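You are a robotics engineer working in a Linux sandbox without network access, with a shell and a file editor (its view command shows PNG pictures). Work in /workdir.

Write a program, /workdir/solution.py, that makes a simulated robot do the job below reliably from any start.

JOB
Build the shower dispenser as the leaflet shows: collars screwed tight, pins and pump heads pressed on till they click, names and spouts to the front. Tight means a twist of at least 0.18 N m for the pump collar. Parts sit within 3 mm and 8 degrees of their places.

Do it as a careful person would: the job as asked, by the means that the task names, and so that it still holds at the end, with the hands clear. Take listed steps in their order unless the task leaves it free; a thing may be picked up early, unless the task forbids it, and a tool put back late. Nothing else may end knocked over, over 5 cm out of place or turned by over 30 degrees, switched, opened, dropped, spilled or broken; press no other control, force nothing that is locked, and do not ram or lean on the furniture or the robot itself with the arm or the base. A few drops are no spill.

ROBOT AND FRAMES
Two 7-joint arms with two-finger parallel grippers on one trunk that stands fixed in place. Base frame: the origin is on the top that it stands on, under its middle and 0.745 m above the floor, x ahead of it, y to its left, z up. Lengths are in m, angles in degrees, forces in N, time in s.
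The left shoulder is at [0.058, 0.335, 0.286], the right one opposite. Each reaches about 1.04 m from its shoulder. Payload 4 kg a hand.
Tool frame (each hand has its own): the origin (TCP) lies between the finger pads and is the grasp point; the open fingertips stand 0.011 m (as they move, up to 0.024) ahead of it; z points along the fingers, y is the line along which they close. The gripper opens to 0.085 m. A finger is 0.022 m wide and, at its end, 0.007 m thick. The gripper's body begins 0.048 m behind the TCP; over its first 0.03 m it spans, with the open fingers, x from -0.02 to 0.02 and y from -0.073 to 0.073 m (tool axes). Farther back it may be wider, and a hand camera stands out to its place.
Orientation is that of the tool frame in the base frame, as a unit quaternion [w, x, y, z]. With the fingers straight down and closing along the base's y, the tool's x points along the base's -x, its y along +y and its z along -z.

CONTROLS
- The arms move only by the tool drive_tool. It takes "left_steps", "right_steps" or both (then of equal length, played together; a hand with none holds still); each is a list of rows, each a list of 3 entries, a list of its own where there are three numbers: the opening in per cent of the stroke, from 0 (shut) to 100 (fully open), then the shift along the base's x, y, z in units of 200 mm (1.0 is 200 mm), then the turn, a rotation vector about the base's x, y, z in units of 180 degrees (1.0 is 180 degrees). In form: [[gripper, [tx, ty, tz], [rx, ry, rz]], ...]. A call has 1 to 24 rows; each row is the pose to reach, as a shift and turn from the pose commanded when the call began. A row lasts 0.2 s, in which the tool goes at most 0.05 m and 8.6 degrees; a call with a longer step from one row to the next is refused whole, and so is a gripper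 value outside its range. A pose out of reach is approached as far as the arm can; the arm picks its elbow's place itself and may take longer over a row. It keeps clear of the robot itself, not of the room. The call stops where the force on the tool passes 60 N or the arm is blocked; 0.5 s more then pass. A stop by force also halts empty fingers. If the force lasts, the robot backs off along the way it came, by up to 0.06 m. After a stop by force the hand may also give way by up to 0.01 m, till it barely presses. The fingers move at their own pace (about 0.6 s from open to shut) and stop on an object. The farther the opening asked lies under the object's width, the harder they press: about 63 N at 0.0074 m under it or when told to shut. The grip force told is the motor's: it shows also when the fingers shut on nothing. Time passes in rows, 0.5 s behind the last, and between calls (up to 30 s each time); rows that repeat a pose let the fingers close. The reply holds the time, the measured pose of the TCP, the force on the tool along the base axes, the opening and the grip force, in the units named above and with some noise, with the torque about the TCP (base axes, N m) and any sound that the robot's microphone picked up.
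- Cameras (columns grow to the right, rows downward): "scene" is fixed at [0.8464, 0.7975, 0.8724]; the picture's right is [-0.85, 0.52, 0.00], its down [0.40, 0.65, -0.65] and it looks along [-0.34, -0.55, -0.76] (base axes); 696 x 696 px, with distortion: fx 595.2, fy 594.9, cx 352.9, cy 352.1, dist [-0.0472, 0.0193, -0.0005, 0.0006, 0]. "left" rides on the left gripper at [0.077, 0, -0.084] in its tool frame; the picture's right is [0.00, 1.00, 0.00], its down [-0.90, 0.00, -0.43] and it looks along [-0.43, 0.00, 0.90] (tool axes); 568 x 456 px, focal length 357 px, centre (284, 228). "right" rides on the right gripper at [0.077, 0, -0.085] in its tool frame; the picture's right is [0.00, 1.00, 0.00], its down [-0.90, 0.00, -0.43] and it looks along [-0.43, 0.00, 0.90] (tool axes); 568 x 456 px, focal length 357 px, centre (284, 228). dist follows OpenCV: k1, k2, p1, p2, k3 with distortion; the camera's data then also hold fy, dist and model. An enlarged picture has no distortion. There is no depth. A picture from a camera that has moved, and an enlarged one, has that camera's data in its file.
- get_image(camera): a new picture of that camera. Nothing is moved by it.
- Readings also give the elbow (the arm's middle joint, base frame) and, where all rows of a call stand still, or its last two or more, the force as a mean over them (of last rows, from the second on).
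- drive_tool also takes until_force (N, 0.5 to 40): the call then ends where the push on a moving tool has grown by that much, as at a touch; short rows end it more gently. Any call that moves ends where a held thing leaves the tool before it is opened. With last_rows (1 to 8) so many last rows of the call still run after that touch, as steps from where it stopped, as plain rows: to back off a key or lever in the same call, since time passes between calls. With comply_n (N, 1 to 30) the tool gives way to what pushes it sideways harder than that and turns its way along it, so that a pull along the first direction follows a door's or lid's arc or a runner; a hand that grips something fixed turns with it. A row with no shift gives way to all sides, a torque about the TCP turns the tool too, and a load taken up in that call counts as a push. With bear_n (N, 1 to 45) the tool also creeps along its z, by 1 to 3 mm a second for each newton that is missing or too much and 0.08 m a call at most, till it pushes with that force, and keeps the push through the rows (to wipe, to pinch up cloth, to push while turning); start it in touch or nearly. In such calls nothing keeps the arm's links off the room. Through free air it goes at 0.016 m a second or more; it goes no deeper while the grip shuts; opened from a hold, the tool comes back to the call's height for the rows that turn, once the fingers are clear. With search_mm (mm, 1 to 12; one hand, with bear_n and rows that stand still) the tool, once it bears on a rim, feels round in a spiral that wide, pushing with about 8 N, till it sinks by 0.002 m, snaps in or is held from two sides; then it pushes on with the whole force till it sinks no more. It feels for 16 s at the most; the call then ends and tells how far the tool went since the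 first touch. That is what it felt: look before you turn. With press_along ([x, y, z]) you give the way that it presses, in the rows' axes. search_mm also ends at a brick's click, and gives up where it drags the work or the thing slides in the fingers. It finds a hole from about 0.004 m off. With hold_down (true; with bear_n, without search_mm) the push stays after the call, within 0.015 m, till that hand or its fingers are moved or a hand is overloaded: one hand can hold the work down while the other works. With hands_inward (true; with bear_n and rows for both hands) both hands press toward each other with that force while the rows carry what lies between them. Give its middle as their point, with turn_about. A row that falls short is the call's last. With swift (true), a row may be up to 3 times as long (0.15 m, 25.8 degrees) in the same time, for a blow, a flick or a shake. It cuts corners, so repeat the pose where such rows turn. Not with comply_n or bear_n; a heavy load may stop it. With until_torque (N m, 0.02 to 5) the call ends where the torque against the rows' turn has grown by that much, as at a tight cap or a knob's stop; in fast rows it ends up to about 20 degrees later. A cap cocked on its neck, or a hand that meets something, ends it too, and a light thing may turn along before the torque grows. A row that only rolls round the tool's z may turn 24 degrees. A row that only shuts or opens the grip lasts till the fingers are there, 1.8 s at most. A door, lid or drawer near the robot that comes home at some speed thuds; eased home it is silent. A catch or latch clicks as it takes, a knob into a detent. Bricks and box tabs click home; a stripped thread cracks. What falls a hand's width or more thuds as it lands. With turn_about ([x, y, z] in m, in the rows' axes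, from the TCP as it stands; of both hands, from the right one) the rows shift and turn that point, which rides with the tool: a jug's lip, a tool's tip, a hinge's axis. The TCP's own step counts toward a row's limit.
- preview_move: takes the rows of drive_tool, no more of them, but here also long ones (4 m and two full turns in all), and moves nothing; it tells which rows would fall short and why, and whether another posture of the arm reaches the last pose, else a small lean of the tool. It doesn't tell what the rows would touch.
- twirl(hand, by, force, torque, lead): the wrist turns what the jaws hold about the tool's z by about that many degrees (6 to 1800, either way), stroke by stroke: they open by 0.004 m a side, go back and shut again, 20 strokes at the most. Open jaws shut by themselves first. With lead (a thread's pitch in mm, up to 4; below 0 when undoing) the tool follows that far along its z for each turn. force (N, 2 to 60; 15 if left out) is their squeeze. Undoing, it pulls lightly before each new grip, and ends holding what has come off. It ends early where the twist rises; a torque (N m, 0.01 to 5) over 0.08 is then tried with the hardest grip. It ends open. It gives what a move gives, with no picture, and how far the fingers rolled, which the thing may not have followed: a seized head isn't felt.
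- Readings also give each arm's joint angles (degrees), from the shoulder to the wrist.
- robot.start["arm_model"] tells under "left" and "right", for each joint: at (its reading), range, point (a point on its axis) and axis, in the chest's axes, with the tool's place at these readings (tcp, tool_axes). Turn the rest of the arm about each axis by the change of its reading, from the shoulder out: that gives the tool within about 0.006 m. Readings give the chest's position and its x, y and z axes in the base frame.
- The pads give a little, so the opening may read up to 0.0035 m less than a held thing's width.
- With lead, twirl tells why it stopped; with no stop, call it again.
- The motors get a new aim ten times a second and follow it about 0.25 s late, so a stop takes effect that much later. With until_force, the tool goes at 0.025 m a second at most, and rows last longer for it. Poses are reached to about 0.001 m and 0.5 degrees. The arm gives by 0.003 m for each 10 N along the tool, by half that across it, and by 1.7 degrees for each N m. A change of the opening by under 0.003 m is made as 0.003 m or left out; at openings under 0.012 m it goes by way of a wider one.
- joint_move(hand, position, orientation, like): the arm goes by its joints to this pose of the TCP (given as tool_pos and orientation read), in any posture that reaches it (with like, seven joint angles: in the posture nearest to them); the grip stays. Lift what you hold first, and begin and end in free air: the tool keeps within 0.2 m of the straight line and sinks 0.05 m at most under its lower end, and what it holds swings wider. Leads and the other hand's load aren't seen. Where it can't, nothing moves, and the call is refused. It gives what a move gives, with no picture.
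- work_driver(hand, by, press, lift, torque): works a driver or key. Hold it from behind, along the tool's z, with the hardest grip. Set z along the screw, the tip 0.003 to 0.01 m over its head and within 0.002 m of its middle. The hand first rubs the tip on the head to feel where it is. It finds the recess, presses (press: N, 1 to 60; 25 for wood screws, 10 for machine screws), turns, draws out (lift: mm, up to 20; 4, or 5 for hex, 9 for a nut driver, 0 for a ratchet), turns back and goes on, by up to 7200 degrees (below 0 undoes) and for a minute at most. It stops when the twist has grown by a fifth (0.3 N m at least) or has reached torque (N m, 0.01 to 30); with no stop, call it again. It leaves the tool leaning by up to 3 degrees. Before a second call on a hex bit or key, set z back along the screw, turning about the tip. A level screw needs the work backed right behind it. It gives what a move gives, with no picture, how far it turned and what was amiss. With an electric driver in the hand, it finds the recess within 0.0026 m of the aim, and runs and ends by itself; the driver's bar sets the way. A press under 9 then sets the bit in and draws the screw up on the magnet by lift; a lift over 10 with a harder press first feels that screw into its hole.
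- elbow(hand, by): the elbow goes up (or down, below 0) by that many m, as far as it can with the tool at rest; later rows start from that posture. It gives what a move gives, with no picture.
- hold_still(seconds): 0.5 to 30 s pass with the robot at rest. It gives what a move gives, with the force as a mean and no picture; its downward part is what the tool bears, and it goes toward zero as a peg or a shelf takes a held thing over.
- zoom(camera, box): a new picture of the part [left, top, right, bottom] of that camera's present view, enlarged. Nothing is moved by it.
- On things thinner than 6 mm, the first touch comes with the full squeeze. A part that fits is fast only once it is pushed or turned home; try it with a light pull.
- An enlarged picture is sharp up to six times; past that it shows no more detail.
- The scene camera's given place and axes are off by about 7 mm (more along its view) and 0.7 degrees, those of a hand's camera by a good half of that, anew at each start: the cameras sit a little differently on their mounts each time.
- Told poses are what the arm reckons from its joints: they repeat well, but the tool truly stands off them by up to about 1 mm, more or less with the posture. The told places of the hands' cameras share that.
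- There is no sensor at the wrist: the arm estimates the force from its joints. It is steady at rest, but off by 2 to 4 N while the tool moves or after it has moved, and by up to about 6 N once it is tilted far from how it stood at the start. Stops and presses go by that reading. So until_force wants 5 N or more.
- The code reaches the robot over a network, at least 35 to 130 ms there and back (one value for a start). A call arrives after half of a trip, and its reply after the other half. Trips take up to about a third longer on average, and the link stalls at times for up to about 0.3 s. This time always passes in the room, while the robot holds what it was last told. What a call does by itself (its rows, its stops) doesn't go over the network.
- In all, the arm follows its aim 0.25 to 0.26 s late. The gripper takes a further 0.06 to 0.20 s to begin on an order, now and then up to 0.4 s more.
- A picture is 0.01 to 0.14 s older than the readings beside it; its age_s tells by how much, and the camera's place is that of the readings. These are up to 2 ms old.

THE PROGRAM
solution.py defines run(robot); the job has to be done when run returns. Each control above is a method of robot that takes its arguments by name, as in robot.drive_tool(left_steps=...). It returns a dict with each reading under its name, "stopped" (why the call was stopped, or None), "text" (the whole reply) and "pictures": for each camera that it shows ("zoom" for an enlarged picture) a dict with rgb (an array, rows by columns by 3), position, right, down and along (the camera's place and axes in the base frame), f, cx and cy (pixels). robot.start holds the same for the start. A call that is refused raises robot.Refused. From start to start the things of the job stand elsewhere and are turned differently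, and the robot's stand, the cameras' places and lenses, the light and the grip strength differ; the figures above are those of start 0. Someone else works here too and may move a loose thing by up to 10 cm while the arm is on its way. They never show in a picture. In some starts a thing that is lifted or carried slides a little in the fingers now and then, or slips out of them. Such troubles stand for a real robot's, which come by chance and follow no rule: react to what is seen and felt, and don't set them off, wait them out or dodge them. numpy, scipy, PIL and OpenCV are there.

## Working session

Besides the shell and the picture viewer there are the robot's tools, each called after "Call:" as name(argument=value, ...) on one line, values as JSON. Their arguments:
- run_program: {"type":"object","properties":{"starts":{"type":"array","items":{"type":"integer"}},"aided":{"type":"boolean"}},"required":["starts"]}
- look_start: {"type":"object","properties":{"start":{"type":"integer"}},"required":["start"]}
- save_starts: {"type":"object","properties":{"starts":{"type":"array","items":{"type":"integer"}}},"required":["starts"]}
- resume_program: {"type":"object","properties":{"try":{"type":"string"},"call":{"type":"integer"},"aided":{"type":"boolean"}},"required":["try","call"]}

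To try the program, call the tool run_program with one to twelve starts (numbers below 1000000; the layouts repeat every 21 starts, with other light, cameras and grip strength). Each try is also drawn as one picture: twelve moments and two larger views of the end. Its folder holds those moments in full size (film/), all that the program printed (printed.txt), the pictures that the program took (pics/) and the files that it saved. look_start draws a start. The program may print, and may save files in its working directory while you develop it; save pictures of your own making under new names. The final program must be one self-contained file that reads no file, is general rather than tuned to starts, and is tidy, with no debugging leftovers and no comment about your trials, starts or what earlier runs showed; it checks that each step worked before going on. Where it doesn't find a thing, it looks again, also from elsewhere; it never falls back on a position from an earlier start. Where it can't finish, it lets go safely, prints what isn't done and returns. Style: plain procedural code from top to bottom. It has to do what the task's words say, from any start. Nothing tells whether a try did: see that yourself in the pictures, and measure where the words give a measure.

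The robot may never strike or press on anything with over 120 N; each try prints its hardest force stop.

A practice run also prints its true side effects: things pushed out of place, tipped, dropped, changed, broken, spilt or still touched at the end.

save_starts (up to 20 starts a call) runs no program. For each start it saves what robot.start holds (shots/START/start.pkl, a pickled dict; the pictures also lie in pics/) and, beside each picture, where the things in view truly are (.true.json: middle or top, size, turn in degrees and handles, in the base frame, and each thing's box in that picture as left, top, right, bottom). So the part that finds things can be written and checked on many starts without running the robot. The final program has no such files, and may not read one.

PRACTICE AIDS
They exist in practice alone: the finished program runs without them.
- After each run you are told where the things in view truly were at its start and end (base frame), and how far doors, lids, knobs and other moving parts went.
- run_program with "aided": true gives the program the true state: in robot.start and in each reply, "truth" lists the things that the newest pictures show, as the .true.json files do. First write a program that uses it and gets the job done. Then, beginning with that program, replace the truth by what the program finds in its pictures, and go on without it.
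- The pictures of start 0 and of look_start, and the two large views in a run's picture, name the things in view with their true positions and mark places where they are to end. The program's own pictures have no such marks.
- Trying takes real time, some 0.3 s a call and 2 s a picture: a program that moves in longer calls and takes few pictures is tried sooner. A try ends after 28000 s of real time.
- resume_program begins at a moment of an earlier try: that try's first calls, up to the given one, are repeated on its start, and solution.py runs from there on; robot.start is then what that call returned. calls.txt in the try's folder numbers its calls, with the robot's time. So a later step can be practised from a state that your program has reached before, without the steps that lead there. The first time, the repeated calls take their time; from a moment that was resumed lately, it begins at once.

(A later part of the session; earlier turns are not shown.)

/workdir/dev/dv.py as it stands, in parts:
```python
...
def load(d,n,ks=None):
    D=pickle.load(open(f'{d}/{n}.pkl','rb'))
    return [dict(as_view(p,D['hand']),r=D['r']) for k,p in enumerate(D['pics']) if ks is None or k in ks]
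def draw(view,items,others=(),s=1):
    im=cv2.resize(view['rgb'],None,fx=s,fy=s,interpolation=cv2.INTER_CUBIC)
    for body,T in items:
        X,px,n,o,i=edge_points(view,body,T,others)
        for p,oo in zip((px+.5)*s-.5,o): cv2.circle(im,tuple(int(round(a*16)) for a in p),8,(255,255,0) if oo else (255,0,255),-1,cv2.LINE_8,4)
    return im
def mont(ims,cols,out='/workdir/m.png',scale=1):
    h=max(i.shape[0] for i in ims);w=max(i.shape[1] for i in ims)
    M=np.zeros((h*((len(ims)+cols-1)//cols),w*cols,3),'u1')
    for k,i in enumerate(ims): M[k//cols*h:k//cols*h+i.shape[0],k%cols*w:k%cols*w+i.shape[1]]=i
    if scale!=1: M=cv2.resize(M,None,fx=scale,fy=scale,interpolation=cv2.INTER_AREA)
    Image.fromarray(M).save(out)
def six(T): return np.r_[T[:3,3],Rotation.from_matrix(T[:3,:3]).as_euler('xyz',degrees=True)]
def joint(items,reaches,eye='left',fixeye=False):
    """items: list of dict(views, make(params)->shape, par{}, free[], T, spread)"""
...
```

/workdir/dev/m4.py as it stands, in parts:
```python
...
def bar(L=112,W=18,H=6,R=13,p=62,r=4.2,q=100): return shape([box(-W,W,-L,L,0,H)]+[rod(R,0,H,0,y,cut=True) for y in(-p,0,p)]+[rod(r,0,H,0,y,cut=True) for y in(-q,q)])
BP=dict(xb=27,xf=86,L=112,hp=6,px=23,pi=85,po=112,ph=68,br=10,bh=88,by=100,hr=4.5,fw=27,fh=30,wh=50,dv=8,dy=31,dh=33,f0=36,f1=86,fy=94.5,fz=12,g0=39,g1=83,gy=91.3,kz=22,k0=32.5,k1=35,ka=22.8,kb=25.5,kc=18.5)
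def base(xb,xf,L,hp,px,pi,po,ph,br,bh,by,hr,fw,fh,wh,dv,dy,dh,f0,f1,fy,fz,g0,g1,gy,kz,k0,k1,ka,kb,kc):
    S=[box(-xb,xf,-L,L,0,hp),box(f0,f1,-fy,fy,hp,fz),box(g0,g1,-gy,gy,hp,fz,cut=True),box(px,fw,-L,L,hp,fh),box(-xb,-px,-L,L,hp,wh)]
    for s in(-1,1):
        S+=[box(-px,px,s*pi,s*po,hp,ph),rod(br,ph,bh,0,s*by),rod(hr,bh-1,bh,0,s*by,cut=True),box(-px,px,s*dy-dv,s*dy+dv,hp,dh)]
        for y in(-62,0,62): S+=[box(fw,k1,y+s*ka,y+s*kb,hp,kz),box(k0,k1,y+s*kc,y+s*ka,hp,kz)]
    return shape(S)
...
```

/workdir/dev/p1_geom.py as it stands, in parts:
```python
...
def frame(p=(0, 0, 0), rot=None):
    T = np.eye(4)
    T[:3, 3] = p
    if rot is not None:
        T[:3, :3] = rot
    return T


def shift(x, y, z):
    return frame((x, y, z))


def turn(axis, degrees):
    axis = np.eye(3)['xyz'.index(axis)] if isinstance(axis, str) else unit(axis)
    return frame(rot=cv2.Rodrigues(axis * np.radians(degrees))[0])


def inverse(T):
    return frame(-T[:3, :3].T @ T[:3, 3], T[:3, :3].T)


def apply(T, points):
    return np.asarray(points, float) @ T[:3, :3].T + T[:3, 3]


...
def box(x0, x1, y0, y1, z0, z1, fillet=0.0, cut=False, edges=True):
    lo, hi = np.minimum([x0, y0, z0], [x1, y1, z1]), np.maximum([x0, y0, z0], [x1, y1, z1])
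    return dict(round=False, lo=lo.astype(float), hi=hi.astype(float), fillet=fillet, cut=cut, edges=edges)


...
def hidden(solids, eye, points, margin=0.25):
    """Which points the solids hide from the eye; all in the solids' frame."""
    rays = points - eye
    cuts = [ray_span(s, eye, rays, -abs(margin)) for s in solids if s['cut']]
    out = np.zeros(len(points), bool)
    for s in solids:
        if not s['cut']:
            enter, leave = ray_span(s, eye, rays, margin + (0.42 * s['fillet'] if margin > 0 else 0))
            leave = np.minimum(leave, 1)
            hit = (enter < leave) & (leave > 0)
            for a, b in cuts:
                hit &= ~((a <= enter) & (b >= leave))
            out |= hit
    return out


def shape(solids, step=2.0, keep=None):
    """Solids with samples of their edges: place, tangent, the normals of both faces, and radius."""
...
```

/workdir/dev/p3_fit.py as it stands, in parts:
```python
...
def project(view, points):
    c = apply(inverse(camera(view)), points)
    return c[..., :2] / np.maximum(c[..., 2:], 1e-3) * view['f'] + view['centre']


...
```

View /workdir/m.png

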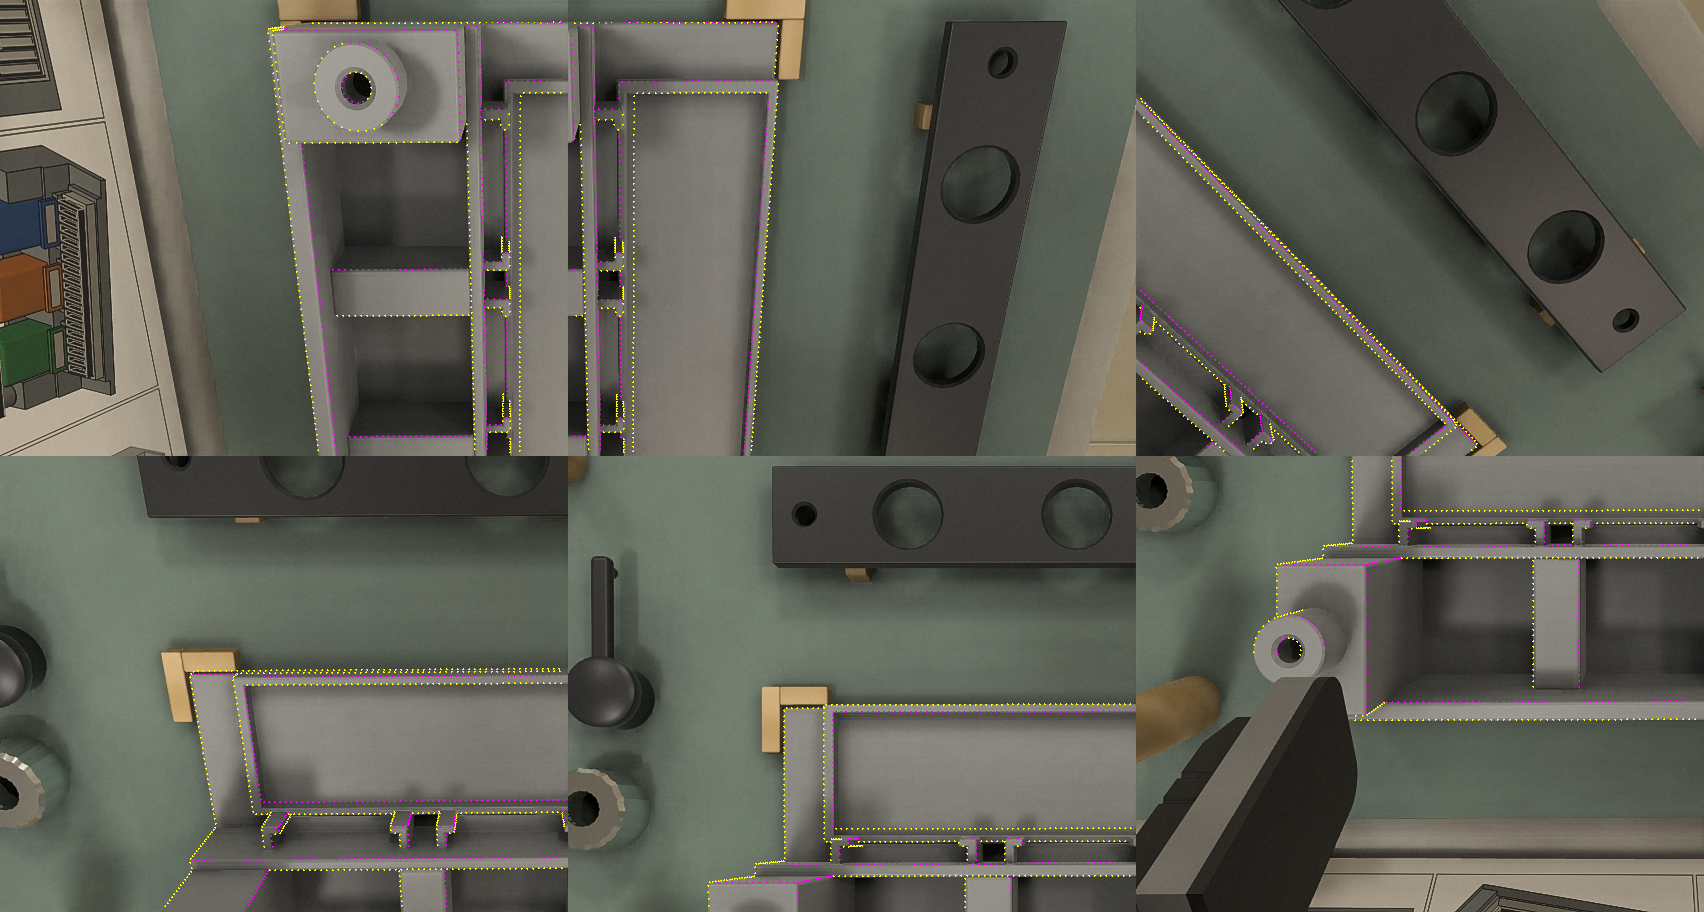

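```bash
cd /workdir; cat > dev/m5.py <<'E'
__name__='x';exec(open('/workdir/dev/m4.py').read())
BP.update(xb=29,ph=70,fh=34,wh=52,dh=34,f0=34.5,g0=37.5,kz=26,k0=32.7,k1=35,kc=20,hr=4.6)
M=frame((76.75,0,-85),Rotation.from_euler('zyx',[90,-25.5,0],degrees=True).as_matrix())
pad=lambda v:[([box(-12,12,s*42,s*55,-30,11),box(-20,20,s*42,s*80,-90,-8)],v['told']@inverse(M)) for s in(-1,1)]
V=sum([load(d,'base%d'%k) for k in range(9)],[])
for v in V:v['blockers']=pad(v)
EYES.update(pickle.load(open('dev/base.pkl','rb'))[0])
its=[dict(views=V,make=bar,par={},T=shift(589.3,260,22),spread=[5,5,5,0,0,5]),dict(views=V,make=base,par=BP,T=shift(434.3,260.8,12),spread=[5,5,5,0,0,5])]
joint(its,[3,3,2,2,1.5,1.5,1,1,1,1,.7,.7])
for v in V[::5]:
    i=[k for k,w in enumerate(V) if w is v][0];T,s,c=fit(V[i:i+5],base(**BP),its[1]['T'],reaches=(1.5,1,1,.7,.7,.5,.5,.4));T2,s2,c=fit(V[i:i+5],bar(),its[0]['T'],reaches=(1.5,1,1,.7,.7,.5,.5,.4));print(six(T),round(s,2),six(T2),round(s2,2))
its[1]['free']=list(BP);its[0]['par']=dict(L=112,W=18,H=6,R=13,p=62,r=4.2,q=100);its[0]['free']=list(its[0]['par'])
joint(its,[1,1,1,.7,.7,.5,.5,.5])
pickle.dump((EYES,its[1]['par'],its[1]['T']),open('dev/base2.pkl','wb'))
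E
time python3 dev/m5.py
```

```text
eye [-0.47 -0.54  3.45  0.17  0.05  0.66] [(0.72, 0.187), (0.65, 0.177)]
    [589.62 259.73  21.9    0.     0.    -0.37] 
    [434.32 260.85  11.49   0.    -0.    -0.39] 
[434.38 260.75  11.32   0.08  -0.28  -0.38] 0.54 [589.26 259.94  22.19   0.08   1.98  -0.33] 0.77
[434.45 260.77  11.07   0.06  -0.32  -0.42] 0.63 [589.45 260.18  22.58  -0.1   -0.17  -0.31] 0.57
[434.28 261.06  11.36   0.06  -0.07  -0.44] 0.62 [589.54 259.94  22.34  -0.11  -0.33  -0.39] 0.65
[434.36 260.87  11.67  -0.08  -0.08  -0.35] 0.61 [589.55 259.69  20.98   0.68  -0.16  -0.27] 0.58
[434.48 260.65  11.51  -0.03  -0.13  -0.39] 0.55 [589.38 259.39  22.23  -0.06   1.6   -0.5 ] 0.76
[434.5  260.79  11.08   0.16  -0.3   -0.39] 0.57 [589.56 259.69  21.57  -0.18   1.84  -0.46] 0.8
[434.42 260.71  11.33   0.15  -0.31  -0.36] 0.59 [589.22 259.74  22.31  -0.08   1.45  -0.46] 0.74
[434.54 260.93  11.42  -0.03  -0.17  -0.38] 0.58 [589.51 259.82  21.62   0.44   2.06  -0.2 ] 0.77
[434.45 261.16  11.39   0.17  -0.35  -0.41] 0.52 [589.75 259.42  21.38  -0.14   1.49  -0.44] 0.75
eye [-0.42 -0.45  3.88  0.18  0.04  0.71] [(0.74, 0.138), (0.69, 0.133)]
    [589.39 259.61  21.66   0.     0.    -0.45] L=111.99(0.06) W=17.74(0.01) H=6.28(0.06) R=13.08(0.02) p=61.97(0.04) r=4.20(0.05) q=99.94(0.08)
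    [434.27 260.87  11.75   0.    -0.    -0.44] xb=28.78(0.03) xf=85.59(0.05) L=111.62(0.05) hp=5.53(0.24) px=22.94(0.02) pi=84.80(0.05) po=111.73(0.06) ph=69.68(0.23) br=9.84(0.03) bh=88.37(0.24) by=100.06(0.06) hr=4.52(0.09) fw=27.04(0.03) fh=33.79(0.23) wh=51.67(0.23) dv=7.98(0.02) dy=31.02(0.02) dh=33.57(0.23) f0=34.76(0.03) f1=85.92(0.04) fy=94.60(0.05) fz=11.73(0.23) g0=37.17(0.03) g1=83.26(0.04) gy=91.14(0.05) kz=25.81(0.23) k0=33.12(0.04) k1=35.73(0.03) ka=22.79(0.04) kb=25.86(0.03) kc=19.76(0.04)
real	0m22.671s
user	0m27.446s
sys	0m0.291s
```

```bash
cd /workdir; cat > dev/m6.py <<'E'
__name__='x';exec(open('/workdir/dev/m4.py').read())
EYES.update(pickle.load(open('dev/base2.pkl','rb'))[0])
V=[load(d,'base0')[2],load(d,'base4')[1],load(d,'base6')[1],load(d,'bar1')[1]]
T=shift(589.39,259.61,21.7)@turn('z',-.45)
ims=[]
for v in V:
    v['rgb']=(255*(v['rgb']/255.)**.55).astype('u1')
    p=project(v,apply(T,[0,75,3]));x,y=int(np.clip(p[0]-100,0,368)),int(np.clip(p[1]-80,0,296))
    ims.append(draw(v,[(bar(),T)],s=3)[3*y:3*y+480,3*x:3*x+600])
mont(ims,2)
E
python3 dev/m6.py
```

```text
(no output)
```

View /workdir/m.png

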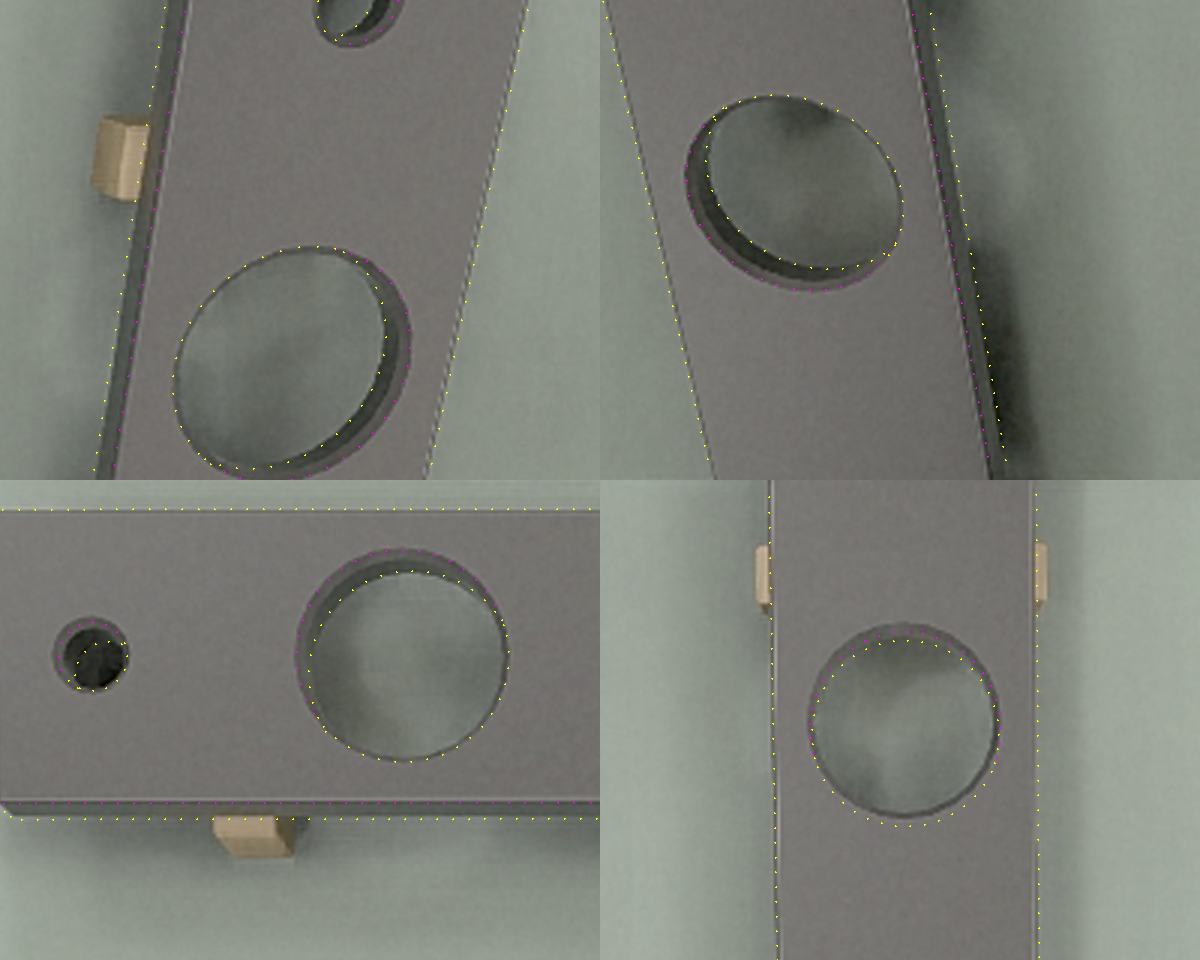

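```bash
cd /workdir; python3 - <<'E'
import re
s=open('dev/p1_geom.py').read()
s=s.replace("""            hit = (enter < leave) & (leave > 0)
            for a, b in cuts:
                hit &= ~((a <= enter) & (b >= leave))
            out |= hit
""","""            for a, b in cuts + cuts[::-1]:
                enter = np.where((a <= enter) & (b > enter), b, enter)
            out |= (enter < leave) & (leave > 0)
""")
open('dev/p1_geom.py','w').write(s)
E
cat > dev/m7.py <<'E'
__name__='x';exec(open('/workdir/dev/m4.py').read())
EYES.update(pickle.load(open('dev/base2.pkl','rb'))[0])
M=frame((76.75,0,-85),Rotation.from_euler('zyx',[90,-25.5,0],degrees=True).as_matrix())
def pads(g,tip,t=6.6,L=37.5,w=11):
    return shape([box(-w,w,s*g,s*(g+t),tip-L,tip) for s in(-1,1)],1.,keep=lambda P:~((P[:,2]>tip-4)&(abs(P[:,0])>w-4))&~((abs(P[:,1])>g+2)&(P[:,0]<w-1)&(P[:,2]<tip-1)))
its=[]
for g,tip in((100,11),(75,17),(50,21),(25,23),(0,24)):
    V=load(d,'fing%d'%g)
    for v in V: v['told']=M
    its.append(dict(name=V[0]['r']['left_gripper_width'],views=V[1:],make=pads,par=dict(g=max(V[0]['r']['left_gripper_width']*500,.3),tip=tip,t=6.6,L=37.5,w=11),T=np.eye(4),spread=[0]*6,free=['tip']))
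joint(its,[3,3,2,2,1.5,1,1],fixeye=True)
for it in its: it['free']=['tip','g','t','L'];it['spread']=[1,1,0,0,0,1]
joint(its,[1.5,1.5,1,1,1,.7,.7,.5,.5,.3,.3],fixeye=True)
mont([draw(it['views'][k],[(pads(**it['par']),it['T'])]) for it,k in zip([its[0],its[0],its[1],its[2],its[3],its[4]],(0,1,0,2,2,2))],3)
E
python3 dev/m7.py
```

```text
eye [-0.42 -0.45  3.88  0.18  0.04  0.71] [(0.9, 0.156), (0.97, 0.122), (0.97, 0.116), (0.98, 0.117), (0.42, 0.328)]
   0.0851 [ 0. -0. -0. -0. -0.  0.] tip=10.44(0.17)
   0.0645 [-0. -0.  0. -0.  0.  0.] tip=17.79(0.17)
   0.0425 [-0. -0.  0. -0.  0.  0.] tip=22.11(0.19)
   0.0211 [ 0. -0.  0. -0. -0.  0.] tip=23.64(0.20)
   0.0 [-0. -0. -0. -0.  0. -0.] tip=23.55(0.24)
eye [-0.42 -0.45  3.88  0.18  0.04  0.71] [(0.9, 0.02), (0.98, 0.021), (0.97, 0.023), (0.98, 0.023), (0.68, 0.075)]
   0.0851 [-0.16  0.01 -0.   -0.   -0.    0.47] tip=10.69(0.55) g=42.72(0.25) t=6.60(0.13) L=37.50(0.29)
   0.0645 [-0.19  0.01  0.   -0.    0.    0.46] tip=17.70(0.55) g=32.21(0.18) t=6.61(0.11) L=37.49(0.29)
   0.0425 [-0.19 -0.01  0.   -0.    0.    0.41] tip=22.00(0.61) g=21.20(0.12) t=6.62(0.08) L=37.46(0.36)
   0.0211 [-0.16  0.    0.   -0.   -0.    0.4 ] tip=23.85(0.70) g=10.68(0.08) t=6.61(0.08) L=37.44(0.52)
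   0.0 [-0.43  0.16 -0.   -0.    0.   -0.06] tip=23.53(0.82) g=0.81(0.05) t=4.84(0.10) L=37.02(0.82)
```

View /workdir/m.png

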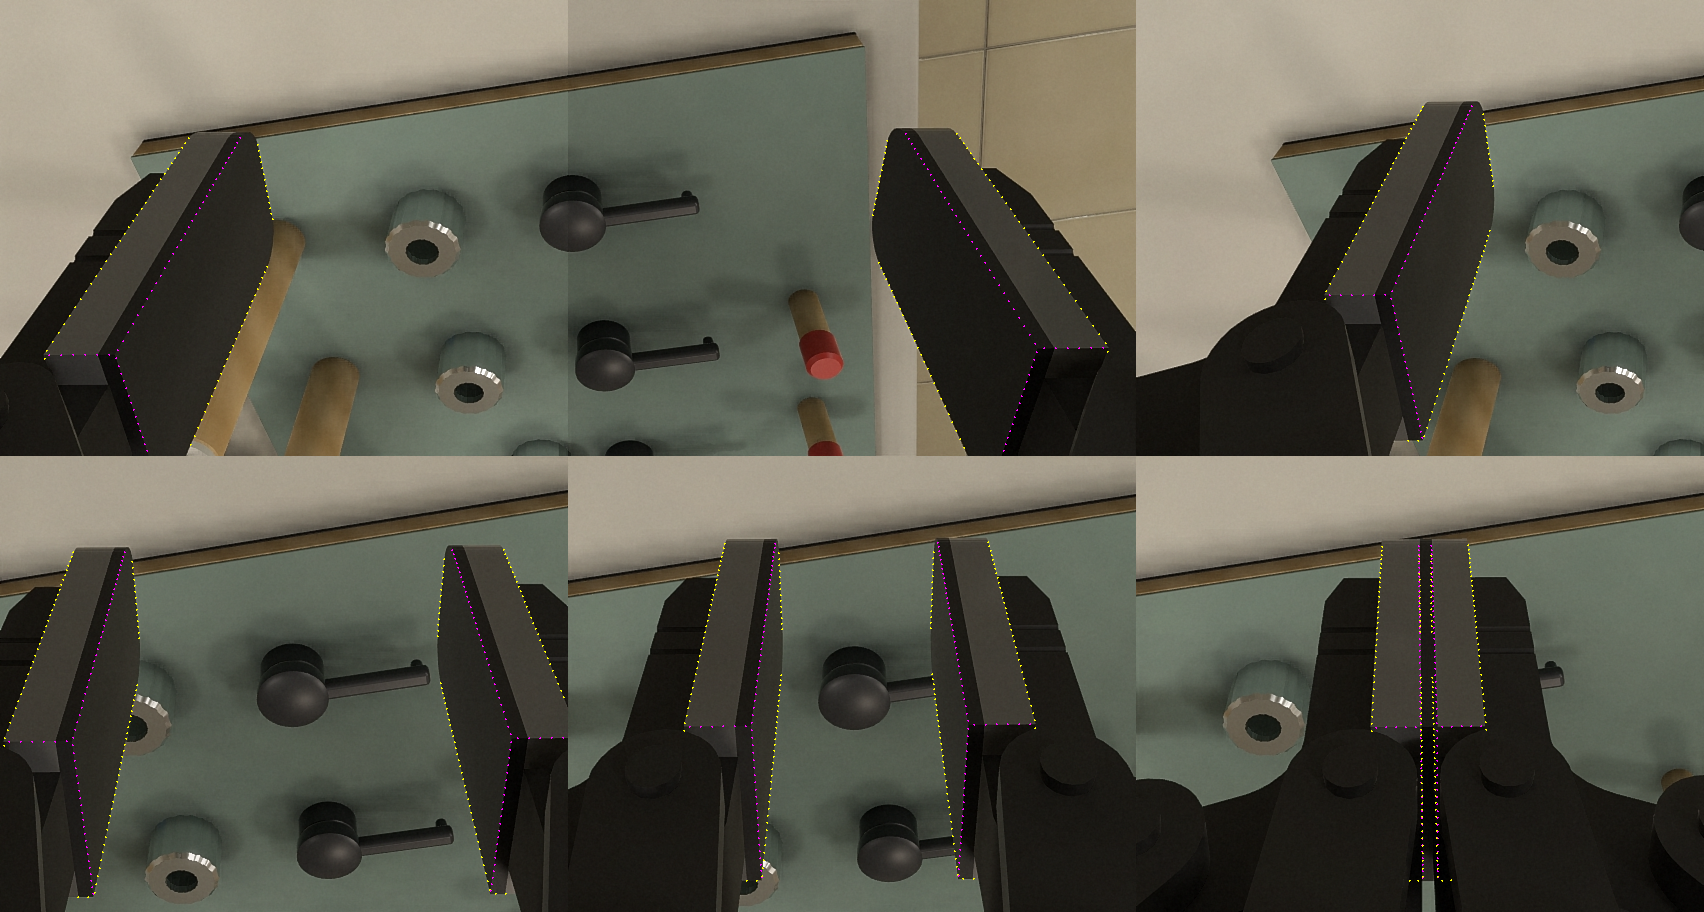

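```bash
cd /workdir
cat > dev/m8.py <<'E'
__name__='x';exec(open('/workdir/dev/m4.py').read())
EYES.update(pickle.load(open('dev/base2.pkl','rb'))[0])
M=frame((76.75,0,-85),Rotation.from_euler('zyx',[90,-25.5,0],degrees=True).as_matrix())
def pads(g,tip,t=6.6,L=37.5,w=11):
    return shape([box(-w,w,s*g,s*(g+t),tip-L,tip) for s in(-1,1)],1.,keep=lambda P:~((P[:,2]>tip-4)&(abs(P[:,0])>w-4))&~((abs(P[:,1])>g+2)&(P[:,0]<w-1)&(P[:,2]<tip-1)))
its=[]
for g in(100,75,50,25):
    V=load(d,'fing%d'%g);w=V[0]['r']['left_gripper_width']*500
    for v in V: v['told']=M
    its.append(dict(name=w,views=V[1:],make=pads,par=dict(g=w+.05,tip=np.sqrt(57.15**2-(w-6)**2)-33.1),T=np.eye(4),spread=[0]*6,free=[]))
E0=EYES['left'].copy()
for it in its:
    EYES['left']=E0.copy();joint([it],[1,1,.7,.5,.5,.3,.3,.3,.3])
joint(its,[1,1,.7,.5,.5,.3,.3,.3,.3])
pickle.dump(EYES,open('dev/eye21.pkl','wb'))
pad=lambda v:[([box(-12,12,s*42,s*55,-30,11),box(-20,20,s*42,s*80,-90,-8)],v['told']@inverse(M)) for s in(-1,1)]
V=sum([load(d,'base%d'%k) for k in range(9)],[])
for v in V:v['blockers']=pad(v)
BP=pickle.load(open('dev/base2.pkl','rb'))[1]
for i in range(0,45,5):
    T,s,c=fit(V[i:i+5],base(**BP),shift(434.3,260.8,11.7),reaches=(1.5,1,1,.7,.7,.5,.5,.4));print(six(T),round(s,2))
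ims=[]
for n in 'pump collar head pin plate bottle'.split():
    for k in (0,2): ims.append(load(d,n+str(k))[1]['rgb'])
mont(ims,4,scale=.75)
E
python3 dev/m8.py
```

```text
eye [-0.78 -0.53  4.16  0.2   0.12  0.32] [(0.91, 0.022)]
   42.55 [ 0.  0. -0. -0. -0.  0.] 
eye [-0.8  -0.69  3.5   0.18  0.13  0.32] [(0.98, 0.022)]
   32.25 [-0.  0.  0. -0.  0.  0.] 
eye [-0.8  -0.73  3.33  0.17  0.13  0.31] [(0.97, 0.027)]
   21.25 [-0.  0.  0. -0.  0.  0.] 
eye [-0.8  -0.27  4.35  0.24  0.13  0.31] [(0.98, 0.025)]
   10.55 [ 0.  0. -0. -0. -0.  0.] 
eye [-0.78 -0.65  3.49  0.19  0.12  0.31] [(0.13, 0.207), (0.98, 0.023), (0.97, 0.042), (0.69, 0.103)]
   42.55 [ 0. -0. -0. -0. -0.  0.] 
   32.25 [-0.  0.  0.  0.  0. -0.] 
   21.25 [-0. -0.  0.  0. -0.  0.] 
   10.55 [ 0. -0. -0. -0.  0.  0.] 
[434.16 260.92  12.04   0.05  -0.02  -0.02] 0.69
[434.49 260.79  11.73   0.02   0.08  -0.04] 0.71
[434.68 260.84  12.02   0.06   0.02  -0.05] 0.74
[434.46 260.47  12.22   0.09   0.08  -0.04] 0.7
[434.31 260.06  12.25   0.04   0.06  -0.06] 0.68
[434.22 260.27  12.09   0.04   0.1   -0.05] 0.73
[434.51 260.45  12.23   0.05  -0.05  -0.03] 0.73
[434.4  261.03  12.25   0.09   0.06  -0.05] 0.72
[434.13 261.14  11.81   0.05  -0.01  -0.05] 0.66
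```

View /workdir/m.png

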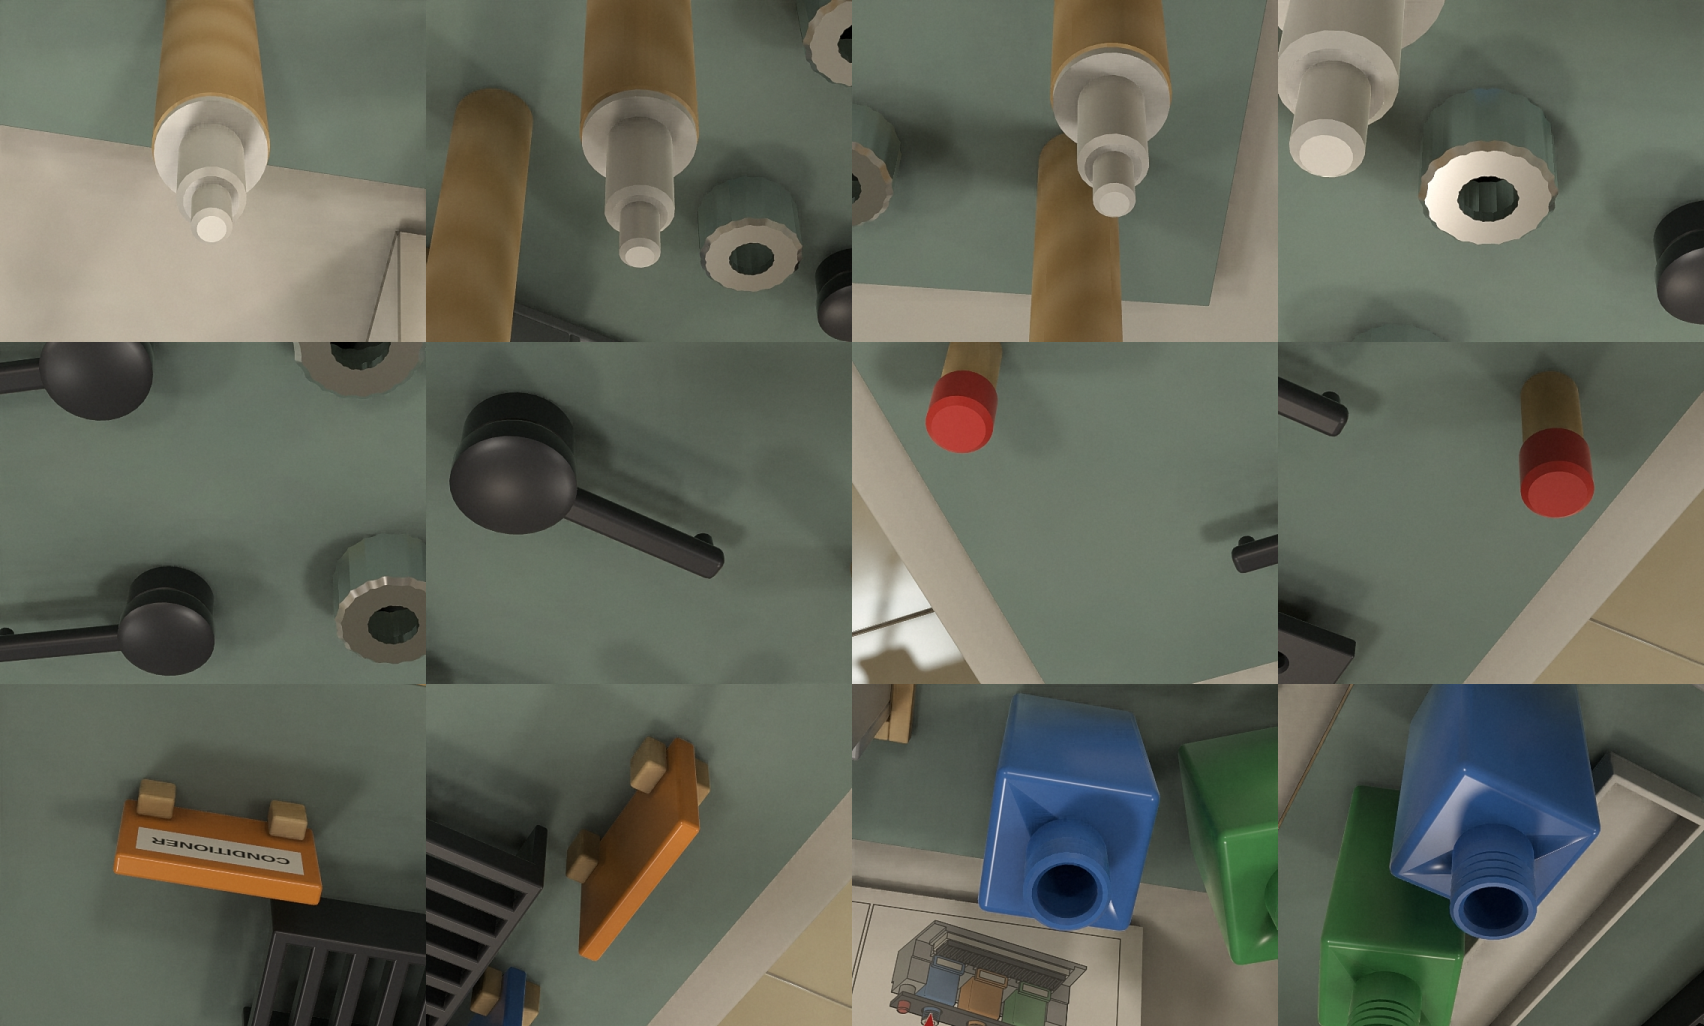

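```bash
cd /workdir; ls; ls dev; wc -l dev/*.py
```

```text
dev
leaf.png
m.png
m1.png
ov.py
ov1.png
ov2.png
ov3.png
pics
rect.py
runs
shots
solution.py
start0
ba.py
base.pkl
base2.pkl
dv.py
eye21.pkl
m1.py
m2.py
m3.py
m4.py
m5.py
m6.py
m7.py
m8.py
mini.py
mont.py
p1_geom.py
p3_fit.py
   41 dev/ba.py
   54 dev/dv.py
   12 dev/m1.py
   15 dev/m2.py
    6 dev/m3.py
   21 dev/m4.py
   14 dev/m5.py
   10 dev/m6.py
   14 dev/m7.py
   25 dev/m8.py
   25 dev/mini.py
   14 dev/mont.py
  164 dev/p1_geom.py
  127 dev/p3_fit.py
  542 total
```

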